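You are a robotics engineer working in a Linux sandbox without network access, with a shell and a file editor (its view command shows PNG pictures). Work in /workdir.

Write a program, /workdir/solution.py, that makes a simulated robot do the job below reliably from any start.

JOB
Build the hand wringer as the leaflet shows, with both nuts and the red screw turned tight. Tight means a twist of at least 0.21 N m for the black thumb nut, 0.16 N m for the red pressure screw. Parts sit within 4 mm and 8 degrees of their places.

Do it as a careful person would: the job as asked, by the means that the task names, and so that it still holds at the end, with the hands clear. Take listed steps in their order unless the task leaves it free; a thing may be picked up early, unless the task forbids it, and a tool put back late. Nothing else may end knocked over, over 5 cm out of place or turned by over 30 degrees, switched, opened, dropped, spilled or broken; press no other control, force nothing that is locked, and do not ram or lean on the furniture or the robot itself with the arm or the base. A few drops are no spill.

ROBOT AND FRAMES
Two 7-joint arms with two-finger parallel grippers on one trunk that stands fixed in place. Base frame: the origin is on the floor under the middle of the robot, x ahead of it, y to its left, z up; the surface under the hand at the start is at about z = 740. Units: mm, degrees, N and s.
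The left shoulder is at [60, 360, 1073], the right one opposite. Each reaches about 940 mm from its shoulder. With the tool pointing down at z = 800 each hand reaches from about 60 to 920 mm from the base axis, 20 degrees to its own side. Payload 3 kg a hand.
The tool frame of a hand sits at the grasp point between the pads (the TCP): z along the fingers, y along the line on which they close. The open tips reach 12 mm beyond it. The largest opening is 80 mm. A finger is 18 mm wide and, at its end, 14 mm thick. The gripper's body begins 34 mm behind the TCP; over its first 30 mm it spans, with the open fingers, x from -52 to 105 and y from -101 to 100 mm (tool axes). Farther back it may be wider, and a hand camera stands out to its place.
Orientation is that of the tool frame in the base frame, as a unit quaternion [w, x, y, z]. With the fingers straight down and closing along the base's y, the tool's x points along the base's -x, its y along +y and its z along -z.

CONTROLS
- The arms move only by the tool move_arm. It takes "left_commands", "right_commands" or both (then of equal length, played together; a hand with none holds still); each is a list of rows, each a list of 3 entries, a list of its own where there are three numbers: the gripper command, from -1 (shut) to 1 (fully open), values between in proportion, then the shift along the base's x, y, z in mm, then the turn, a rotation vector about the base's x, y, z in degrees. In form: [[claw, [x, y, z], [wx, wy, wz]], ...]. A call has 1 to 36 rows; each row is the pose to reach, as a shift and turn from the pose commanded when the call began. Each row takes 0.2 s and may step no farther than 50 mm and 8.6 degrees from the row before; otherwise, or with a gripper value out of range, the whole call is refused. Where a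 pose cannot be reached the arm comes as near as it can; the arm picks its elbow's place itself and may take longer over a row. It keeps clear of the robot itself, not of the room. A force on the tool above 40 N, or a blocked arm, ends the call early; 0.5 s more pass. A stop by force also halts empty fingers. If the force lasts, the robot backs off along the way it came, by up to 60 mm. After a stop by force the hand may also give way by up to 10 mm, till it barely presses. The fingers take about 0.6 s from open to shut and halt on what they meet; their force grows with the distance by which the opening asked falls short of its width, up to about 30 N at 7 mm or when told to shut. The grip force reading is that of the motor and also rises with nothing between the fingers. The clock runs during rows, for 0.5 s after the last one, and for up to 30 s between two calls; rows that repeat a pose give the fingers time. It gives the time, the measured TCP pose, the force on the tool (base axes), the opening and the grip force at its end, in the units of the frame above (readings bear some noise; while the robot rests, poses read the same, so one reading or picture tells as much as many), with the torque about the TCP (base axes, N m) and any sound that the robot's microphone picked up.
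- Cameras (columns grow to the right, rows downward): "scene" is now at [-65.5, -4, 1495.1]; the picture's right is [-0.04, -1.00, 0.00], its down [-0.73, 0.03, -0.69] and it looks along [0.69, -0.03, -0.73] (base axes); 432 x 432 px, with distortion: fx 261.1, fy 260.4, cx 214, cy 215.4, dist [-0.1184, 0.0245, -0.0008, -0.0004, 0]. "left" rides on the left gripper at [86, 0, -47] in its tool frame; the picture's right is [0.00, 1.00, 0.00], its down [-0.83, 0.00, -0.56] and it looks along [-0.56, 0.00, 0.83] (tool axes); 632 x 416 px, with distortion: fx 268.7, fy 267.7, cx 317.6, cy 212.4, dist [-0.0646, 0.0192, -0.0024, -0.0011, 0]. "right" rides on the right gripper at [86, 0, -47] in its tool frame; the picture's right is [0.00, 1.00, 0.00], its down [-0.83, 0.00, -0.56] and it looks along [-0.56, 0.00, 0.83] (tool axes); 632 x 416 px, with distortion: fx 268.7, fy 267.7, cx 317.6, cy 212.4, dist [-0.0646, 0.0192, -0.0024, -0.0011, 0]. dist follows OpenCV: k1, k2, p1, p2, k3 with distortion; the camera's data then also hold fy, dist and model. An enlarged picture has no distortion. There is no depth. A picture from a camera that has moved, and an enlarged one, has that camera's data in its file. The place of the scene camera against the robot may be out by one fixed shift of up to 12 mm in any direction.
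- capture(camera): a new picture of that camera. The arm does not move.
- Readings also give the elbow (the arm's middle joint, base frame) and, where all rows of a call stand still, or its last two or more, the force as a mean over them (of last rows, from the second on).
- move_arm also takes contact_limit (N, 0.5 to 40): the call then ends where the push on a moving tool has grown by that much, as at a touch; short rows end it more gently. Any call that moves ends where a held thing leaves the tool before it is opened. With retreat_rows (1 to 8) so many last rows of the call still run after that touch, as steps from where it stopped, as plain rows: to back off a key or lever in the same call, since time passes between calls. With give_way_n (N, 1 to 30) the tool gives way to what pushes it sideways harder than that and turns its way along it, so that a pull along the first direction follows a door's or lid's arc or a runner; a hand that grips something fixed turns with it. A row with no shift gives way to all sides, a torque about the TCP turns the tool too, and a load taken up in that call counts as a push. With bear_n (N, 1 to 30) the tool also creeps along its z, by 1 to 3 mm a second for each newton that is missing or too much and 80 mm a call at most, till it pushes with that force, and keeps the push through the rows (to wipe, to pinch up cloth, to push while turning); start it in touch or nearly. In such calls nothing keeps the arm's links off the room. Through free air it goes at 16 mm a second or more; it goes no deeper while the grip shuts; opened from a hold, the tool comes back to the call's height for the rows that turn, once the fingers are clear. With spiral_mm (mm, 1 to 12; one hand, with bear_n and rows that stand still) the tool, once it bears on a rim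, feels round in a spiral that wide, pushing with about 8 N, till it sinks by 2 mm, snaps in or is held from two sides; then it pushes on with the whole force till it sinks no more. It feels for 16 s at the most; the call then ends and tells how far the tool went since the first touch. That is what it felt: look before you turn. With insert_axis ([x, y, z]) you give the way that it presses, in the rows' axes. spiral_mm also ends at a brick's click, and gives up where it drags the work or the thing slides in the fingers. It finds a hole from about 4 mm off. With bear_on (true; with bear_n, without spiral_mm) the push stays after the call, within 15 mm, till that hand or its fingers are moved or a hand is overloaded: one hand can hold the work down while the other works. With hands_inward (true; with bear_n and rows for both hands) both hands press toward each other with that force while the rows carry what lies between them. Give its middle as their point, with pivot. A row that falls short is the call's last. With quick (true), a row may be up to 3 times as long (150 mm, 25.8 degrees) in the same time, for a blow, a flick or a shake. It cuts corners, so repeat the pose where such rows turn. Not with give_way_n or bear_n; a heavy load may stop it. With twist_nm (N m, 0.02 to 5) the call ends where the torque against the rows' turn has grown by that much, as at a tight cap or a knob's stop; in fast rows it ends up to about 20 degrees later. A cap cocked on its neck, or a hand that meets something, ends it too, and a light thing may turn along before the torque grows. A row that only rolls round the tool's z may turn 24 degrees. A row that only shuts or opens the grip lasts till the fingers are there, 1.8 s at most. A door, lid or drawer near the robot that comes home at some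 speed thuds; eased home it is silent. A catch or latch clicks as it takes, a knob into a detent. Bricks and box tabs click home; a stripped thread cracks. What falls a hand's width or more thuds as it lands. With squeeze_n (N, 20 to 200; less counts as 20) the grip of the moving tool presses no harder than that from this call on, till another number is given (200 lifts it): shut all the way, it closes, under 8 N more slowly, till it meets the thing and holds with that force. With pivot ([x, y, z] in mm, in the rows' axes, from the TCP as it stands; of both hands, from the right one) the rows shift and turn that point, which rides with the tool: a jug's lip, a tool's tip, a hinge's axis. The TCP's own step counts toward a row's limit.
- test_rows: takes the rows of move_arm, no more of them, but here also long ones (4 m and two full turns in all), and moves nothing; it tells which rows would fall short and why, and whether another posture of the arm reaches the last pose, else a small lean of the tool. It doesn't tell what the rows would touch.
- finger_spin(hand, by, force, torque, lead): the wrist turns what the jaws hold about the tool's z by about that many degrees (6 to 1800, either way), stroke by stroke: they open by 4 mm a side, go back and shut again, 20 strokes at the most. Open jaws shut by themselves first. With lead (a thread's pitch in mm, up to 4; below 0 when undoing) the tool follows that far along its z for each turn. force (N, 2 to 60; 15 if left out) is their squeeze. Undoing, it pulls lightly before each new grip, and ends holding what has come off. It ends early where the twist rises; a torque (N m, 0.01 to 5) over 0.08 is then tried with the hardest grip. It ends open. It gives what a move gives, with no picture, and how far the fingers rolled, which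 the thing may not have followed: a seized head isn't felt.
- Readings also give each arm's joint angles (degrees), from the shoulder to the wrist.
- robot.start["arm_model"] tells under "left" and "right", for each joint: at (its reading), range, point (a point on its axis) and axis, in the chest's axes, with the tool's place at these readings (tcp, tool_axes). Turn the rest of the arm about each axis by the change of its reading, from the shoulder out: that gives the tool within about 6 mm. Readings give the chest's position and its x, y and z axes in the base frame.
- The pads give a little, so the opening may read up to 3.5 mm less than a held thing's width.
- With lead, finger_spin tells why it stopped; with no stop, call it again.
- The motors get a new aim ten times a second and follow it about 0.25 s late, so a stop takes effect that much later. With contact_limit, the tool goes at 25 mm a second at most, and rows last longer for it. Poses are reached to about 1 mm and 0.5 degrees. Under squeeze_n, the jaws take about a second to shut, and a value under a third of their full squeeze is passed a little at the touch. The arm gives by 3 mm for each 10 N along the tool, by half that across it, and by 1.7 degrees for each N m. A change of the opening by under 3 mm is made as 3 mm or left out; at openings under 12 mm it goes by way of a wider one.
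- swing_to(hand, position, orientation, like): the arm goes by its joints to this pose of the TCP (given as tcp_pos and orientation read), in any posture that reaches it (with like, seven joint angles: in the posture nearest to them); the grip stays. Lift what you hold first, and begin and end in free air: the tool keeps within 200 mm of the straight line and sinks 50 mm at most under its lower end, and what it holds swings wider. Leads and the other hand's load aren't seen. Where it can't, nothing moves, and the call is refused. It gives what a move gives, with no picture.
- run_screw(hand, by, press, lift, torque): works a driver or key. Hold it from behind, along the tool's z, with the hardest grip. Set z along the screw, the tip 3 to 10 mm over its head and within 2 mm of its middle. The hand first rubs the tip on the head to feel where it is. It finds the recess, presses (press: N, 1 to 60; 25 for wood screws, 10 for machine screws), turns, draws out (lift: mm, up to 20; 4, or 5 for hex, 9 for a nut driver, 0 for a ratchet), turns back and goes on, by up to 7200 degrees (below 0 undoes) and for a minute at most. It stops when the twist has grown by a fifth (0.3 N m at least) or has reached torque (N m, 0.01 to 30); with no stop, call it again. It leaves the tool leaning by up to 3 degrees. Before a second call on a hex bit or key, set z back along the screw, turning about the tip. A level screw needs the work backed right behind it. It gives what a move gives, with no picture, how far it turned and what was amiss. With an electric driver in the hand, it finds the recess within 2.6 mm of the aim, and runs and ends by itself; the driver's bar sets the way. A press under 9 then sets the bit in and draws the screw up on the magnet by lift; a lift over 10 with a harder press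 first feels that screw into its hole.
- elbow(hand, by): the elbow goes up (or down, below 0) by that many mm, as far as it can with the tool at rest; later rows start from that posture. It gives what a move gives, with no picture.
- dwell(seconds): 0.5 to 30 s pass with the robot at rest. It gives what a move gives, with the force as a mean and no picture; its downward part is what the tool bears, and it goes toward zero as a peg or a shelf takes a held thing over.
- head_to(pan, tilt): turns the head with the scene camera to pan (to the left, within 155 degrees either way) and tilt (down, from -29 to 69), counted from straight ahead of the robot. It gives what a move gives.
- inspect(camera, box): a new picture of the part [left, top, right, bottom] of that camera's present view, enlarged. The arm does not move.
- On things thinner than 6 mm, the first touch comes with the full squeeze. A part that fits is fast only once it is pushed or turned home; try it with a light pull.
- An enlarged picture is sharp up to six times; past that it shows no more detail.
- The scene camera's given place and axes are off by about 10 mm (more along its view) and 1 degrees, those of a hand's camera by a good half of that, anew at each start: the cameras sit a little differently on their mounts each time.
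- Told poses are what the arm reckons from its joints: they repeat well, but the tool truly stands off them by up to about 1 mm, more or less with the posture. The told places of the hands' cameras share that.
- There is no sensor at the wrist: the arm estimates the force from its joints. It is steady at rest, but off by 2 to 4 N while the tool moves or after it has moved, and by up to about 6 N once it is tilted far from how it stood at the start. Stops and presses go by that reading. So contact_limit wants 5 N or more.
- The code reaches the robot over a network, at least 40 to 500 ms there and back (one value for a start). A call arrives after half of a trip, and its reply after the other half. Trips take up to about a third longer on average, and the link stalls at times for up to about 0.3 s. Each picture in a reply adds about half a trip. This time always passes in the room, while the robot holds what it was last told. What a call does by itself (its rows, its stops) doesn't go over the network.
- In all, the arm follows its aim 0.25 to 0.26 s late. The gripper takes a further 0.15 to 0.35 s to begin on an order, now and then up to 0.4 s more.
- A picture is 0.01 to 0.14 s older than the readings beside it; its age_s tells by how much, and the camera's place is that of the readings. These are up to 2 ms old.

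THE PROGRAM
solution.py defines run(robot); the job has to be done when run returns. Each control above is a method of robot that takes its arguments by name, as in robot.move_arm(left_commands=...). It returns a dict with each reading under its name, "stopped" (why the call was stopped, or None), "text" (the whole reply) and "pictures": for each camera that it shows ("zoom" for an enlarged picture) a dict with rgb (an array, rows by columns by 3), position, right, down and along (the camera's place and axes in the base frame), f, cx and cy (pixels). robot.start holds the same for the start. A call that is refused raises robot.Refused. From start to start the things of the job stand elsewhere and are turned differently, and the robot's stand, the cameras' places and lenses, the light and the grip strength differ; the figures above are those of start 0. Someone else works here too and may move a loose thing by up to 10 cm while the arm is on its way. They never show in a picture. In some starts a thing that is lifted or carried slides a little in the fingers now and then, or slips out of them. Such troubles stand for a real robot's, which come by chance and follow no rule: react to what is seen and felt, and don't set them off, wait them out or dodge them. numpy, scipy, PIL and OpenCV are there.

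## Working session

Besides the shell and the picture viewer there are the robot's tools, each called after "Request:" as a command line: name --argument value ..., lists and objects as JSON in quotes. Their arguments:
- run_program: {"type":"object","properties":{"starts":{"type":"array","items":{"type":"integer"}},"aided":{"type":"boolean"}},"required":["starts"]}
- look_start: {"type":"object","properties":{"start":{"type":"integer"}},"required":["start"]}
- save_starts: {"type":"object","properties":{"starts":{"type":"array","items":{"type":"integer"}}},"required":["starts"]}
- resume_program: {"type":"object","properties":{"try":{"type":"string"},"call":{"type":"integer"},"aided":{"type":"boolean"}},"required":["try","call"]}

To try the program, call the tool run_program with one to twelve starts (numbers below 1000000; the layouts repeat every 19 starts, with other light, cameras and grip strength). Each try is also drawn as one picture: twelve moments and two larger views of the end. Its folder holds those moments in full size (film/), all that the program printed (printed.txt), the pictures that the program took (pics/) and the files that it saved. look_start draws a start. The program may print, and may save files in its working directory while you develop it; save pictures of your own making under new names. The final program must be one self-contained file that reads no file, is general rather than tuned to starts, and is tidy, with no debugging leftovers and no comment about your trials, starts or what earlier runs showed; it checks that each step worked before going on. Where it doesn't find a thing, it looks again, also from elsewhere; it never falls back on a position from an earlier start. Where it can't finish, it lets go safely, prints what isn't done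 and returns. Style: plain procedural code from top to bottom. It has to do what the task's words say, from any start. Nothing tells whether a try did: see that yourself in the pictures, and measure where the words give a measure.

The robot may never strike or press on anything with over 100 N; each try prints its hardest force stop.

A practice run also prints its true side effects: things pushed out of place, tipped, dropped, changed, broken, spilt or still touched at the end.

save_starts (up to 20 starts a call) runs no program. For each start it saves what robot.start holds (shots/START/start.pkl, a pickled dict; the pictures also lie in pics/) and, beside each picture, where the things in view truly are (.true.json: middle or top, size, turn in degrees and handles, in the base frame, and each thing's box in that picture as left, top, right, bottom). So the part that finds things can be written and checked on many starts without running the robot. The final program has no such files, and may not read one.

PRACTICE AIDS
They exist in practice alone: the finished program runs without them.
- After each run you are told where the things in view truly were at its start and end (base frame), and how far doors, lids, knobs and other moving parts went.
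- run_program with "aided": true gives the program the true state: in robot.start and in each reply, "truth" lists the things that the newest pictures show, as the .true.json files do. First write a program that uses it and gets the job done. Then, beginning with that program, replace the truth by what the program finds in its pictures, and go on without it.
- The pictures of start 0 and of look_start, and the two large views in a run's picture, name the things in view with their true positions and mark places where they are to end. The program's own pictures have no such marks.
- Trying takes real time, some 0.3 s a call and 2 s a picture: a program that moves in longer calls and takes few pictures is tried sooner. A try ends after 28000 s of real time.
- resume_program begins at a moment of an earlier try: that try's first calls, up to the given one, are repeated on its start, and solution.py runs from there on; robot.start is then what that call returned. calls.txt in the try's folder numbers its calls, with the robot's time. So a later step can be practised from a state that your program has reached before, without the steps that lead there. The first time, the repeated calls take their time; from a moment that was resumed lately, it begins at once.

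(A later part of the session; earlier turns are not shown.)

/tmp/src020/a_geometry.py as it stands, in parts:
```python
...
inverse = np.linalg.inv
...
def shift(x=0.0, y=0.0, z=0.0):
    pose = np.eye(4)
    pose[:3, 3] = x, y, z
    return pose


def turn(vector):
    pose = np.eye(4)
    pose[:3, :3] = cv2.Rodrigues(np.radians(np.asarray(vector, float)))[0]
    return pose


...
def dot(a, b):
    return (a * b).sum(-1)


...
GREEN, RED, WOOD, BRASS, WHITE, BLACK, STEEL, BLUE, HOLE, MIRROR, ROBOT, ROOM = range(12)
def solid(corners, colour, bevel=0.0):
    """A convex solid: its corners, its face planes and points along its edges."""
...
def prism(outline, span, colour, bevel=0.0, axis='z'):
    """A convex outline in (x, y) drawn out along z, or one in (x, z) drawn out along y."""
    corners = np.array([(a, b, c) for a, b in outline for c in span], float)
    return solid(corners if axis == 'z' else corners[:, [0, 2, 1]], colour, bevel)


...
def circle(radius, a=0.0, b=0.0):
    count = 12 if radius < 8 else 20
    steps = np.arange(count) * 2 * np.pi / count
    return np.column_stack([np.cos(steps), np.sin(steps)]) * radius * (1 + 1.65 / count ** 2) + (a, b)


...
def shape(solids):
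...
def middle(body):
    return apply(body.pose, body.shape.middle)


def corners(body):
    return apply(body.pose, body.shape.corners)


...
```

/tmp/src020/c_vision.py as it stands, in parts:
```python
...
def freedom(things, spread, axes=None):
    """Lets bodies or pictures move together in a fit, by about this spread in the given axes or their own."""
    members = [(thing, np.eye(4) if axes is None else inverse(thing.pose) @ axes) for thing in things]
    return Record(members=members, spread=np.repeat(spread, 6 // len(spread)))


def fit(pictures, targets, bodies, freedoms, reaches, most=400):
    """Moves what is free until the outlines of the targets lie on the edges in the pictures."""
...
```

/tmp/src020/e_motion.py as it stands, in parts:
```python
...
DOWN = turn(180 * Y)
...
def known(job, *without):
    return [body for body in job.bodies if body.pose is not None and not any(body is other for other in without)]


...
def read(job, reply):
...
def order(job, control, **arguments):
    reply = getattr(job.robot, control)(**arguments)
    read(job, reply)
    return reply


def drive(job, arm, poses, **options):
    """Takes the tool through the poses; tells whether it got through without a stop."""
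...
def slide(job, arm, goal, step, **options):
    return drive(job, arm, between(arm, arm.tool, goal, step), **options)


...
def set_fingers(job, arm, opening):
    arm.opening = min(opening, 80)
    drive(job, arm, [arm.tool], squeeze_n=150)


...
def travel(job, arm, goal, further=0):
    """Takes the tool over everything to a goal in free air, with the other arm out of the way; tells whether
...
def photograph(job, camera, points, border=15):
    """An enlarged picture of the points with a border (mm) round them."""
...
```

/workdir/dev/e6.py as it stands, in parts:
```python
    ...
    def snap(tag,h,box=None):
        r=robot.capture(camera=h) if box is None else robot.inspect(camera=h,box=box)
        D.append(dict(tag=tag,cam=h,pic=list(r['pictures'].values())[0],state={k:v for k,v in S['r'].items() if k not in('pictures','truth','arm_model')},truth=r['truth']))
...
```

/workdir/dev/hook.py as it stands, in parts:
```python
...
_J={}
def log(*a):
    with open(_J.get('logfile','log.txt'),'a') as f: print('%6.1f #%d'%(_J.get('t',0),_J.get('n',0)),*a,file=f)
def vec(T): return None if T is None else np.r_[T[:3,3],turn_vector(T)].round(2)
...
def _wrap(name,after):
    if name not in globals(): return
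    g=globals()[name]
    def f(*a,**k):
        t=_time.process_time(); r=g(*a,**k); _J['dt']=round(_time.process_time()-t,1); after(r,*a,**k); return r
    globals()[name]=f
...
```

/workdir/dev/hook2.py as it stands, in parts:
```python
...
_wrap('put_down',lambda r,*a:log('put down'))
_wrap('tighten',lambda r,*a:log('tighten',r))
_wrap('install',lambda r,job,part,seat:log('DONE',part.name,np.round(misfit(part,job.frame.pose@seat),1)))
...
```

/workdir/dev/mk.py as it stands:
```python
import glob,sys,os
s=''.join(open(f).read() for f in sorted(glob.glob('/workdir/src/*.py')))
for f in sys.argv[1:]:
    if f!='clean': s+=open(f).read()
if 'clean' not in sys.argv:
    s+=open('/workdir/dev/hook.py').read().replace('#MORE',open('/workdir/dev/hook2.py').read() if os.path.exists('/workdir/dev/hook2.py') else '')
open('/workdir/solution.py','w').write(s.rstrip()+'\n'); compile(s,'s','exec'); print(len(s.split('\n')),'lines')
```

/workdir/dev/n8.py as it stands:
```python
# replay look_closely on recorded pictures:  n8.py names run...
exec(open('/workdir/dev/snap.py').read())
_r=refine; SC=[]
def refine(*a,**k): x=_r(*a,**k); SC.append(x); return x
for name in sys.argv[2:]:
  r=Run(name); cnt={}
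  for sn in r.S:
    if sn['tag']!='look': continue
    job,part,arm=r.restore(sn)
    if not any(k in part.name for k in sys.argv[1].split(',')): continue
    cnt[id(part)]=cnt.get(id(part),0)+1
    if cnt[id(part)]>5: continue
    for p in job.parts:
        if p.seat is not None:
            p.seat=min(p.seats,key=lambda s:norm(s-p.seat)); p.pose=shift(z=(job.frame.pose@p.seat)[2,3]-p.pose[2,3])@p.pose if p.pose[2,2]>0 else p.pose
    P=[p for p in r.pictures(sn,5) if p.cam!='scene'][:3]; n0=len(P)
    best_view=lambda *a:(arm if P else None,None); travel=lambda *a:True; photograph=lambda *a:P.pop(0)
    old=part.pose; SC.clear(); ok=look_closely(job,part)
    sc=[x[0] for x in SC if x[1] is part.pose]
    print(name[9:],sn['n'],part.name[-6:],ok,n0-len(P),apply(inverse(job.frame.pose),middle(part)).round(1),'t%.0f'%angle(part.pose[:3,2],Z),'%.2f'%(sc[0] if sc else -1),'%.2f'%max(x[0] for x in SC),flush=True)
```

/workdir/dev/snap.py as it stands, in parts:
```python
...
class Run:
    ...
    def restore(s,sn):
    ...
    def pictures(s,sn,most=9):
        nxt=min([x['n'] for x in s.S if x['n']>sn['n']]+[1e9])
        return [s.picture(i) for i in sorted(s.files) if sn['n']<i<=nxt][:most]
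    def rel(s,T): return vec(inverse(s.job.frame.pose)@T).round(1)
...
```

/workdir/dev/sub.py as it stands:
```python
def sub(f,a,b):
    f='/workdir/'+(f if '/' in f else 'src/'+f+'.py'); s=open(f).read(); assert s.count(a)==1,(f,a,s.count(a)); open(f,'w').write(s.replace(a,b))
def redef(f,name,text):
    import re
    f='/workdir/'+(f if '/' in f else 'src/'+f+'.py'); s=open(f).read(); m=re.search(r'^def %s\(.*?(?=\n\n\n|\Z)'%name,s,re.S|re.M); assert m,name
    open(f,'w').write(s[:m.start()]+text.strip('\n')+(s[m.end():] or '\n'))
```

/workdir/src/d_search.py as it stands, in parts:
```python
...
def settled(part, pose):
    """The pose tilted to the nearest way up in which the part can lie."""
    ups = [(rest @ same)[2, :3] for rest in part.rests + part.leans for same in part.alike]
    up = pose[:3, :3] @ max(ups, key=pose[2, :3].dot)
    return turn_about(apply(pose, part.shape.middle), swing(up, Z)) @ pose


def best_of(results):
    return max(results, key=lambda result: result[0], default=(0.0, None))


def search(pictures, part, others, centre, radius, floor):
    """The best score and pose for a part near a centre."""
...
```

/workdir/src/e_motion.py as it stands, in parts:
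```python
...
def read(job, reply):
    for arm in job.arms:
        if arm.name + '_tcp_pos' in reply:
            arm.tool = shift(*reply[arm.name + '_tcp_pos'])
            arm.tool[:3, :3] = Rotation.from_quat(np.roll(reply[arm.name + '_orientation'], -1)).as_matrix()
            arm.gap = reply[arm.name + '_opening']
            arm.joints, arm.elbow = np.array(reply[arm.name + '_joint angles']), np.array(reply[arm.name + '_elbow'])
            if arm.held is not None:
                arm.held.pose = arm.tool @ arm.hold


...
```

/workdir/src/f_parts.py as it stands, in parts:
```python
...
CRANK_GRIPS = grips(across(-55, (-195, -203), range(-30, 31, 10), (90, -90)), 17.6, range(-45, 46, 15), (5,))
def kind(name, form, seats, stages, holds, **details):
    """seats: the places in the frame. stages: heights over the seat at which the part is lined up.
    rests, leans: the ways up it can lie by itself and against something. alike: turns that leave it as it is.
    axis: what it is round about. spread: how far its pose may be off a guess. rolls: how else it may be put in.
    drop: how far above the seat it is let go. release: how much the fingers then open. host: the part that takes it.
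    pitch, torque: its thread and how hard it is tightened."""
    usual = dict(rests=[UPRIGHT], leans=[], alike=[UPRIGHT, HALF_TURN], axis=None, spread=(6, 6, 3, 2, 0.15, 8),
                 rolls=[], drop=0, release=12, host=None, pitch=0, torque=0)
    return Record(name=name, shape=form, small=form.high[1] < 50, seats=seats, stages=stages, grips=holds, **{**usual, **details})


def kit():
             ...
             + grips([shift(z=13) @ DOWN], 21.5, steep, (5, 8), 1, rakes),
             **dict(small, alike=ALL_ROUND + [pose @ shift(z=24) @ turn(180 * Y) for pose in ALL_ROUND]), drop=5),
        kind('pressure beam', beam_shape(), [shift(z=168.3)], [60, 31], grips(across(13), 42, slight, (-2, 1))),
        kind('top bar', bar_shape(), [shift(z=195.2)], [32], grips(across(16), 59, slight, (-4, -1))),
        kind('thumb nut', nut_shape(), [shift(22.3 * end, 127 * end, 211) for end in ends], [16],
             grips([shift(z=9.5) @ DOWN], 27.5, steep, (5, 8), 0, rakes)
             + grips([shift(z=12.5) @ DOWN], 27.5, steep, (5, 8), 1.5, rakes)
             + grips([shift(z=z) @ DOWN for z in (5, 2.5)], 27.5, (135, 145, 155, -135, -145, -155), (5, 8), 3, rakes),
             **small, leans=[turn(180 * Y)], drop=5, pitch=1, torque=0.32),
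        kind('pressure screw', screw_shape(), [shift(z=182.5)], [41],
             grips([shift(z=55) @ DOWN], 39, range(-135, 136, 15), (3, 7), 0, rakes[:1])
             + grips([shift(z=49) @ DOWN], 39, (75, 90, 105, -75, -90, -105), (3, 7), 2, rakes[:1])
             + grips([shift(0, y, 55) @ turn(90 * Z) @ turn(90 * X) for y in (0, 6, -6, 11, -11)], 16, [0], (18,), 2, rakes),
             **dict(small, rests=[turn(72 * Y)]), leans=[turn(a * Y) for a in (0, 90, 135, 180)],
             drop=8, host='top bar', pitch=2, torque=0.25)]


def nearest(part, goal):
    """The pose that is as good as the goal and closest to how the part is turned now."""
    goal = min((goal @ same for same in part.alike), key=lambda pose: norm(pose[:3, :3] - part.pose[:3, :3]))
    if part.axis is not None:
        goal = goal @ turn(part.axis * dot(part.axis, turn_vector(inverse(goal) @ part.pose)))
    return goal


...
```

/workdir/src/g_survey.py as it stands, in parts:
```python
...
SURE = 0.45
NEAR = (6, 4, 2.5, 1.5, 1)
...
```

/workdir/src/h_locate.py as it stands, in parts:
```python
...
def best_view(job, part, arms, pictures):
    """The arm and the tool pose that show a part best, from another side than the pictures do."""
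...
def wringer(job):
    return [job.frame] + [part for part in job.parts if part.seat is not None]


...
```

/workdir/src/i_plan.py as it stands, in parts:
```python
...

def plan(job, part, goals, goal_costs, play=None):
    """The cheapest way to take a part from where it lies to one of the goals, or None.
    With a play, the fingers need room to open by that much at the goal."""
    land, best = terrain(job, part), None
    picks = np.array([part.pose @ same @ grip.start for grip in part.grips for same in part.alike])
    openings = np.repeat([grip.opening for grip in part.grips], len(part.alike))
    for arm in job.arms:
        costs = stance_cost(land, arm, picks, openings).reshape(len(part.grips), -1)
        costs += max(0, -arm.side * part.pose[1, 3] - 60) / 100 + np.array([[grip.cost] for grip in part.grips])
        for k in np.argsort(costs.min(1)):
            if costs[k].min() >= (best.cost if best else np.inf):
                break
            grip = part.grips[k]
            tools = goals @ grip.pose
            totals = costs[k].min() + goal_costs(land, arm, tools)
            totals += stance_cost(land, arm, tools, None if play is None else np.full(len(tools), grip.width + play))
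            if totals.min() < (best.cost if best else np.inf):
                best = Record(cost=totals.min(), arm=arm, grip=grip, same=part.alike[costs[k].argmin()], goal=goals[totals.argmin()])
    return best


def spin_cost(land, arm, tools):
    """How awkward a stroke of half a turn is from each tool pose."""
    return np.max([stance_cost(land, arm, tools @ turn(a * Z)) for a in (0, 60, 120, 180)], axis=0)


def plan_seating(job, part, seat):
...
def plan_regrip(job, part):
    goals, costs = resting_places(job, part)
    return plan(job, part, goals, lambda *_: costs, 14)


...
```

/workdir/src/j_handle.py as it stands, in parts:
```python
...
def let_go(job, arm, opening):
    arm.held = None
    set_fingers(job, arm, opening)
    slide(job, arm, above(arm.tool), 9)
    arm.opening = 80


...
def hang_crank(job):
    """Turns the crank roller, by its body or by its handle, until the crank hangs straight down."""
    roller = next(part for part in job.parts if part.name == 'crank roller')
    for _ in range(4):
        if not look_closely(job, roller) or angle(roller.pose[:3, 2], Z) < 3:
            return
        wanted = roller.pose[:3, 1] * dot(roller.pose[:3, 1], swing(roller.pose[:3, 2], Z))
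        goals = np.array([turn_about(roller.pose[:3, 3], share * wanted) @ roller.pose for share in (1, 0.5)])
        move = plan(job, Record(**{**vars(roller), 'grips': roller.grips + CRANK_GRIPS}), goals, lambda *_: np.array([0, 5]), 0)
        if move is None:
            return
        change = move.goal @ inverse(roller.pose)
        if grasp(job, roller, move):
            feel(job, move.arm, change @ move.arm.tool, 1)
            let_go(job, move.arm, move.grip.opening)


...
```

View /tmp/a.png

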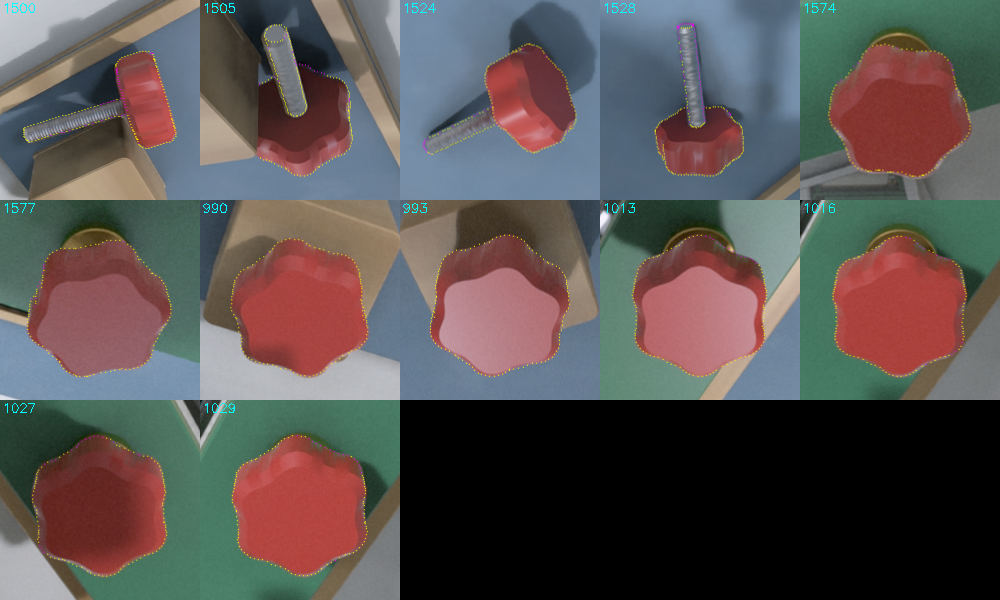

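```bash
cd /workdir; export OMP_NUM_THREADS=1; cat > /tmp/ed.py <<'EOF'
exec(open('/workdir/dev/sub.py').read())
redef('b_models','screw_shape','''
def screw_shape():
    lobes = [(7, 13 * np.cos(a), 13 * np.sin(a)) for a in np.radians([0, 60, 120])] + [(17.6, 0, 0)]
    levels = [(47, 2.2), (49.6, 0), (60.4, 0), (63, 2.2)]
    knob = [solid([(x, y, z) for z, cut in levels for end in (1, -1) for x, y in circle(radius - cut, a * end, b * end)], RED)
            for radius, a, b in lobes]
    return shape(knob + [prism(circle(3.6), (0, 47), STEEL, 1)])
''')
EOF
python3 /tmp/ed.py; python3 dev/mk.py; cat > dev/n11.py <<'EOF'
exec(open('/workdir/dev/snap.py').read())
import collections
for name in sys.argv[1:]:
  r=Run(name); D=collections.defaultdict(list); k=0
  for sn,nx in zip(r.S,r.S[1:]):
    if sn['tag']!='look' or nx['tag']!='plan' or nx['part']!=sn['part']: continue
    job,part,arm=r.restore(sn)
    if not part.small or k>7: continue
    k+=1
    P=[p for p in r.pictures(sn,4) if p.cam!='scene'][:3]; T=Record(shape=part.shape,pose=nx['poses'][nx['part']]); o=[p.pose for p in P]
    fit(P,[T],known(job,part),[freedom([T],(3,5))]+[freedom([p],(0.7,0.001)) for p in P],(3,2,1.5,1))
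    if dot(o[0][:3,0],o[1][:3,0])<0.2: D[P[0].cam].append(float(np.mean([(inverse(q)@p.pose)[0,3] for p,q in zip(P,o)]).round(1)))
  print(name,dict(D),[vec(a.camera.mount)[[0,4]].tolist() for a in job.arms],flush=True)
EOF
(python3 dev/n11.py 020_start{1,3,4,5,6,7} > /tmp/l1.txt 2>&1 &) ; timeout 570 python3 dev/n11.py 020_start{15,8,9,14,16,18} > /tmp/l2.txt 2>&1; sleep 5; cat /tmp/l1.txt /tmp/l2.txt
```

```text
1550 lines
020_start1 {'left': [-0.3, -0.4, -0.1, -0.3, -0.4, -0.3], 'right': [-0.1, -0.1]} [[3.561815703170673, -0.24759522463317568], [6.446426850172496, 0.1951561872250805]]
020_start3 {'left': [-0.3, -0.4, -0.2, -0.3], 'right': [-0.2, -0.1, -0.3]} [[-1.933941788710764, -0.5315157826357266], [-0.17368385688332447, 0.05664141530013316]]
020_start4 {'left': [-0.4, -0.3, -0.3, -0.5, -0.3, -0.4, -0.3], 'right': [0.0]} [[6.060965664340685, -0.3301021392736686], [-3.965816319049478, -0.2179117147719688]]
020_start5 {'left': [-0.2, -0.1, -0.3, -0.3, -0.3], 'right': [-0.2, -0.2]} [[4.122940511437719, 0.6650284134335732], [-6.24608316523577, 0.2814148651654318]]
020_start6 {'left': [-0.1, -0.1, -0.4, -0.1, -0.3], 'right': [0.1, 0.1, -0.0]} [[1.423391461358013, -0.32643329659417636], [-8.561517395029549, 0.7113500779691592]]
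020_start7 {'left': [-0.1, -0.1, -0.3, -0.1, -0.1, -0.2], 'right': [-0.4]} [[-4.968414800880441, -0.2601602479962377], [-2.5669157286028366, 0.0024571656188551766]]
020_start15 {'left': [-0.1, -0.3, -0.2, -0.3, -0.4, -0.3, -0.1], 'right': [-0.1]} [[-4.038113290338965, 0.20383048745196755], [-2.0883761566764414, -0.030469109758369462]]
020_start8 {'left': [-0.2, -0.2, -0.0, -0.3, -0.3], 'right': [-0.2, -0.3]} [[0.3467143959119894, -0.12456634190170991], [-2.181111404770012, 0.6526581991948551]]
020_start9 {'left': [-0.4, -0.4, -0.3, -0.3, -0.5, -0.4, -0.4, -0.3]} [[0.2766835097344635, -0.06198526526484287], [-1.03830349879901, 0.05714649963341391]]
020_start14 {'left': [-0.1, -0.2, -0.1, -0.3, -0.0, -0.1], 'right': [-0.1, -0.2]} [[-0.9968223594061101, 0.6699357971154684], [0.006549759018483314, 0.6499575070579954]]
020_start16 {'left': [-0.1, 0.0, 0.0, 0.0, -0.1, -0.3], 'right': [-0.0, -0.1]} [[6.150502590425063, -0.5241420914607471], [0.9649010799771011, -0.0802654122417078]]
020_start18 {'left': [-0.3, -0.3, -0.2, -0.2, -0.4, -0.3, -0.3], 'right': [0.0]} [[0.9571722669366357, -0.3365216739112273], [-2.1433537026376777, 0.5457837930449222]]
```

```bash
cd /workdir; export OMP_NUM_THREADS=1; cat > /tmp/ed.py <<'EOF'
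exec(open('/workdir/dev/sub.py').read())
redef('h_locate','look_closely','''
def recognise(job, part, pictures):
    """The best score and pose for a part in close pictures of where it should be."""
    others = known(job, part)
    score, pose = refine(pictures, part, others, part.pose, NEAR)
    if score < 0.65 + 0.1 * part.small:
        floor = max(corners(part)[:, 2].min(), job.board.pose[2, 3])
        higher = [refine(pictures, part, others, shift(z=z) @ part.pose, NEAR) for z in range(8, part.drop + 9, 8)]
        pose = best_of([(score + 0.05, pose), search(pictures, part, others, middle(part), 30, floor), *higher])[1]
    trial = Record(shape=part.shape, pose=pose)
    cameras = [freedom([picture], (0.4, 0.02)) for picture in pictures]
    fit(pictures, [trial], others, [freedom([trial], part.spread)] + cameras, (3, 2, 1.5))
    score, pose = refine(pictures, part, others, trial.pose, NEAR[-1:])
    if part.small:
        level_score, level_pose = refine(pictures, part, others, settled(part, pose), NEAR[1:], level=True)
        if level_score > score - 0.12:
            return max(score, level_score), level_pose
    return score, pose


def look_closely(job, part):
    """Looks from two sides, if need be from three, at where a part should be; tells whether it is there."""
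    pictures, arms = [], job.arms
    for _ in range(3):
        arm, tool = best_view(job, part, arms, pictures)
        if arm is not None and travel(job, arm, tool):
            pictures.append(photograph(job, arm.camera, corners(part), 25))
            fit(pictures[-1:], wringer(job), known(job), [freedom(pictures[-1:], (0.7, 0.02))], (4, 2.5, 1.5))
            arms = [arm]
        if len(pictures) > 1:
            score, pose = recognise(job, part, [Record(**vars(picture)) for picture in pictures])
            if score > SURE + 0.1 * (len(pictures) < 3):
                part.pose = pose
                return True
    return False
''')
sub('e_motion',"""            arm.gap = reply[arm.name + '_opening']
""","""            arm.gap, arm.moment = reply[arm.name + '_opening'], np.array(reply[arm.name + '_moment'])
""")
redef('j_handle','tighten','''
def twist_borne(job, arm, most):
    """Grips what lies between the fingers, winds it on and lets go. Gives the twist that it bore: the change
    in the wrist's moment as the fingers open, which is free of the reading's bias."""
    set_fingers(job, arm, 0)
    drive(job, arm, [arm.tool @ turn(roll * Z) for roll in range(3, 61, 3)], twist_nm=most)
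    wound = arm.moment
    set_fingers(job, arm, arm.width + 14)
    return dot(arm.moment - wound, arm.tool[:3, 2])


def tighten(job, arm, goal):
    """Spins the held part down its thread and lets go; tells whether it has borne more than the twist asked for."""
    part, arm.held = arm.held, None
    start, lowest = arm.tool, (goal @ inverse(arm.hold))[2, 3] + 1
    rolled, borne, stops = 0, 0, 0
    while borne < part.torque + 0.09 and stops < 5 and rolled < 360 * (part.drop + 8) / part.pitch:
        if borne < part.torque / 2:
            reply = order(job, 'finger_spin', hand=arm.name, by=720, lead=part.pitch, force=25, torque=part.torque + 0.05)
            rolled += max(reply['fingers rolled'], 180)
        else:
            stops += 1
        set_fingers(job, arm, arm.width + 14)
        home = shift(z=max(lowest - start[2, 3], -rolled / 360 * part.pitch)) @ start
        slide(job, arm, home, 3)
        borne = twist_borne(job, arm, part.torque + 0.2)
        slide(job, arm, home, 3)
    let_go(job, arm, arm.width + 16)
    part.pose = nearest(part, goal)
    return borne > part.torque + 0.02
''')
sub('f_parts',"torque=0.32","torque=0.21")
sub('f_parts',"torque=0.25","torque=0.16")
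sub('f_parts',"its thread and how hard it is tightened","its thread and the least twist that counts as tight")
sub('dev/hook2.py',"_wrap('tighten'","_wrap('twist_borne',lambda r,job,arm,*a:log('  borne',round(r,2),arm.moment[2],arm.joints[6],arm.tool[2,3]))\n_wrap('recognise',lambda r,*a:_J.update(sup=round(float(r[0]),2)))\n_wrap('tighten'")
EOF
python3 /tmp/ed.py; python3 dev/mk.py; (python3 dev/n8.py nut,screw,block 020_start{1,3,4,5,6,7} > /tmp/l1.txt 2>&1 &) ; timeout 570 python3 dev/n8.py nut,screw,block 020_start{15,8,9,14,16,18} > /tmp/l2.txt 2>&1; sleep 20; cat /tmp/l1.txt /tmp/l2.txt | wc -l;  cat /tmp/l1.txt /tmp/l2.txt | sed 's/  */ /g; s/\[ /[/' | grep -v -E "True 2 .* t[0-3] 0\.[6-9]"
```

```text
1578 lines
118
1 450 block True 2 [-0.3 -127. 141.9] t0 0.48 0.56
1 474 block True 2 [135.3 444.8 10.5] t24 0.88 0.88
3 836 mb nut True 2 [56.5 -235.2 14.6] t90 0.58 0.58
3 956 mb nut True 2 [-136.4 -303.7 7.9] t180 0.71 0.71
4 983 mb nut True 2 [-22.6 -127.2 223.1] t180 0.64 0.67
5 420 block True 2 [-0.3 -126.8 142.1] t0 0.54 0.57
15 1497 screw True 2 [62.2 -467.9 19.9] t90 0.67 0.69
15 1521 screw True 2 [-106.4 -300.7 13.1] t72 0.59 0.69
8 370 block True 2 [-0.2 -127.1 141.8] t0 0.57 0.60
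9 397 block True 2 [-0.5 -126.8 142. ] t0 0.58 0.59
9 1232 mb nut True 2 [22.7 127.6 223.5] t180 0.68 0.70
9 1255 mb nut True 2 [22.7 127.9 223.5] t180 0.63 0.66
9 1268 mb nut True 2 [22.8 127.6 223.5] t180 0.67 0.69
14 363 block True 2 [-0.2 -127.4 141.9] t0 0.51 0.57
14 389 block True 2 [135.8 442.3 10.8] t27 0.88 0.89
14 917 mb nut True 2 [22.7 127.5 223.6] t180 0.59 0.65
14 931 mb nut True 2 [22.7 127.4 223.5] t180 0.60 0.66
16 328 block False 3 [85.8 339.3 15.6] t0 -1.00 0.19
16 387 block True 2 [0.2 -127.5 142. ] t0 0.56 0.56
18 350 block True 2 [-0.5 -126.7 142.1] t4 0.60 0.61
18 389 block True 2 [0. 127.2 141.4] t4 0.74 0.74
```

```bash
cd /workdir; export OMP_NUM_THREADS=1; sed -i 's/(score + 0.05, pose), search/(score + 0.1, pose), search/' src/h_locate.py; python3 dev/mk.py; cat > dev/n12.py <<'EOF'
exec(open('/workdir/dev/snap.py').read())
def show(m,part): return None if m is None else (m.arm.name,round(m.cost,1),m.grip.width,m.grip.opening,r.rel(part.pose@m.same@m.grip.pose@DOWN),r.rel(m.goal@m.grip.pose@DOWN),r.rel(m.goal))
for s in (9,1,4):
  r=Run('020_start%d'%s)
  SS=[x for x in r.S if x['tag']=='look' and r.job.bodies[x['part']].name=='crank roller']
  for sn,first in ((SS[6],1),(SS[-1],0)):
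    job,part,arm=r.restore(sn)
    if first:
        for p in job.parts[2:]:
            if p.seat is not None: p.pose=None
    look_closely=lambda *a:True; L=[]
    grasp=lambda job,part,m:L.append(show(m,part))
    hang_crank(job); print(s,r.rel(part.pose)[4],L[:1])
r=Run('020_start3'); job,part,arm=r.restore(r.S[-1])
for k in range(3):
    m=plan_seating(job,part,job.frame.pose@part.seats[0]); print('seat',show(m,part)); m=plan_regrip(job,part); print(show(m,part))
    part.pose=settled(part,m.goal); part.pose[2,3]-=corners(part)[:,2].min()-job.frame.pose[2,3]
EOF
python3 dev/n12.py | sed 's/  */ /g; s/array//g; s/np.float64//'
```

```text
1578 lines
9 33.7 []
9 34.1 []
1 30.0 []
1 14.2 []
4 -11.5 []
4 5.7 []
seat None
('right', (27.0), 27.5, 41.5, ([-133. , -303.4, 16.6, -1.9, 45. , 4.5]), ([-110. , -306.6, 22. , 18. , -18. , 88.6]), ([-110. , -306.9, 18.3, -85.1, 85.2, 57.4]))
seat ('right', (8.0), 27.5, 41.5, ([-110. , -294.8, 18. , -31.3, 31.4, 86. ]), ([ 24.2, 123.7, 228.7, 51.8, -29.9, 111. ]), ([ 22.3, 127. , 216. , -0. , -0. , 120. ]))
('right', (10.9), 27.5, 41.5, ([-110. , -294.8, 18. , -31.3, 31.4, 86. ]), ([-110. , -301.6, 16.2, 21.9, -21.9, 88. ]), ([-110. , -302.8, 2.9, -17.3, 17.3, 88.8]))
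seat ('right', (1.4), 27.5, 41.5, ([-110. , -300. , 14.8, -0. , 0.1, 60. ]), ([ 22.3, 127. , 230.5, 0. , -0. , 120. ]), ([ 22.3, 127. , 216. , -0. , -0. , 120. ]))
('right', (1.9), 27.5, 41.5, ([-110. , -300. , 14.8, -0. , 0.1, 60. ]), ([-110. , -300. , 14.4, -0. , 0.1, 60. ]), ([-110. , -300. , -0.1, -0. , 0.1, 60. ]))
```

```bash
cd /workdir; export OMP_NUM_THREADS=1; cat > /tmp/ed.py <<'EOF'
exec(open('/workdir/dev/sub.py').read())
sub('j_handle',"plan(job, Record(**{**vars(roller), 'grips': roller.grips + CRANK_GRIPS}), goals,","plan(job, roller, roller.grips + CRANK_GRIPS, goals,")
s=open('/workdir/src/i_plan.py').read()
a,b=s.split('def spin_cost')
a=a.replace('def plan(job, part, goals','def plan(job, part, holds, goals').replace('part.grips','holds')
b=b.replace('plan(job, part, goals','plan(job, part, part.grips, goals')
open('/workdir/src/i_plan.py','w').write(a+'def spin_cost'+b)
EOF
python3 /tmp/ed.py; python3 dev/mk.py; python3 dev/n12.py | head -n 6 | sed 's/  */ /g; s/array//g; s/np.float64//'
```

```text
1578 lines
9 33.7 [('left', (2.5), 42, 56, ([ 1.7, 1. , 80.8, -26.4, 26.4, -87.2]), ([ -0. , 1. , 81.3, 0. , -0. , -90. ]), ([-0. , 1. , 78.3, -0. , -0. , 0. ]))]
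9 34.1 [('right', (21.3), 17.6, 31.6, ([ -29.9, -203.2, 37.4, 22.6, -0.7, 87.1]), ([ -16.6, -203.2, 30.5, 9.5, -14.1, 89.8]), ([-0.2, 1.1, 78.2, 0. , 17. , -0. ]))]
1 30.0 [('right', (2.3), 42, 56, ([ 0.8, -0.1, 81. , 23.5, 23.5, 87.8]), ([-0.7, -0.1, 81.4, 0. , 0. , 90. ]), ([-0.7, -0.1, 78.4, 0. , 0. , -0. ]))]
1 14.2 [('right', (19.8), 17.6, 31.6, ([ -13.4, -203.2, 30. , 3.3, 3.3, 90. ]), ([ -7.3, -203.2, 28.7, -2.3, -2.3, 90. ]), ([-0.2, -0.2, 78.3, 0. , 7.1, -0. ]))]
4 -11.5 [('left', (1.4), 42, 56, ([ -0.3, -0.3, 81.2, 2.7, -2.7, -90. ]), ([ 0.3, -0.3, 81.2, -6.3, 6.3, -89.8]), ([-0.1, -0.3, 78.2, 0. , -0. , -0. ]))]
4 5.7 [('right', (20.4), 17.6, 31.6, ([ -4.4, -197.5, 27.7, 35. , -11.2, 83.1]), ([ 0.7, -197.5, 27.6, 30.9, -15.7, 84.9]), ([-0.1, -0. , 78.3, -0. , -0. , -0. ]))]
```

```bash
cd /workdir; sed -i 's/angle(roller.pose\[:3, 2\], Z) < 3:/angle(roller.pose[:3, 2], Z) < 4:/' src/j_handle.py; python3 dev/mk.py; for s in 9 15; do dev/F 020_start$s | grep move_arm | grep -v -E "touch|left the tool" | grep -E "r[0-9]+ " | cut -c1-120 | awk 'NR%6==1'; done; cat > dev/S <<'EOF'
#!/bin/bash
# one line per try
for d in /workdir/runs/$1_start*; do n=$(basename $d); echo -n "${n#*start}: "; /workdir/dev/F $n | awk '/ crank [-0-9]/{printf "c%s ", $4} /plan .* None/{printf "N "} /grasp True 17/{printf "g "} /grasp False/{printf "GF "} /insert False/{printf "IF "} /DONE/{printf "%s|", substr($5,1,2)} /measure False/{printf "MF "} /look.*False/{printf "LF "} /put down/{printf "PD "} /left the tool/{printf "SLIP "} /FAILED/{printf "TF "} /swing/{printf "SW "} /borne/{b=$4; k++} /tighten/{printf "%s%d:%s ", substr($4,1,1),k,b; k=0} /Traceback/{printf "EXC "} /end cpu/{printf " t%d",$1} END{print ""}'; done
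EOF
chmod +x dev/S
```

```text
1578 lines
1160.1 #676 move_arm left [568.0, 184.0, 983.2] F [-1.0, 0.4, 4.3] o 21.1 r2 force on the tool passed its limit at 48 N 
1347.8 #816 move_arm left [568.2, 185.0, 983.0] F [-0.5, 1.1, 6.0] o 21.1 r3 force on the tool passed its limit at 44 N 
1460.3 #921 move_arm left [567.8, 183.4, 982.9] F [-0.1, 0.4, 4.1] o 21.4 r3 force on the tool passed its limit at 42 N 
1204.6 #579 move_arm left [522.1, 135.0, 981.7] F [-3.1, 3.8, 5.8] o 21.4 r2 force on the tool passed its limit at 43 N 
1379.9 #716 move_arm left [524.5, 134.0, 981.8] F [-2.2, 2.7, 3.6] o 21.4 r3 force on the tool passed its limit at 45 N 
1768.2 #961 move_arm left [523.9, 132.8, 980.7] F [-2.5, 2.3, 5.3] o 21.4 r2 force on the tool passed its limit at 44 N 
1912.6 #1067 move_arm left [526.0, 136.0, 982.5] F [-2.3, 1.3, 3.5] o 21.4 r3 force on the tool passed its limit at 45 N
```

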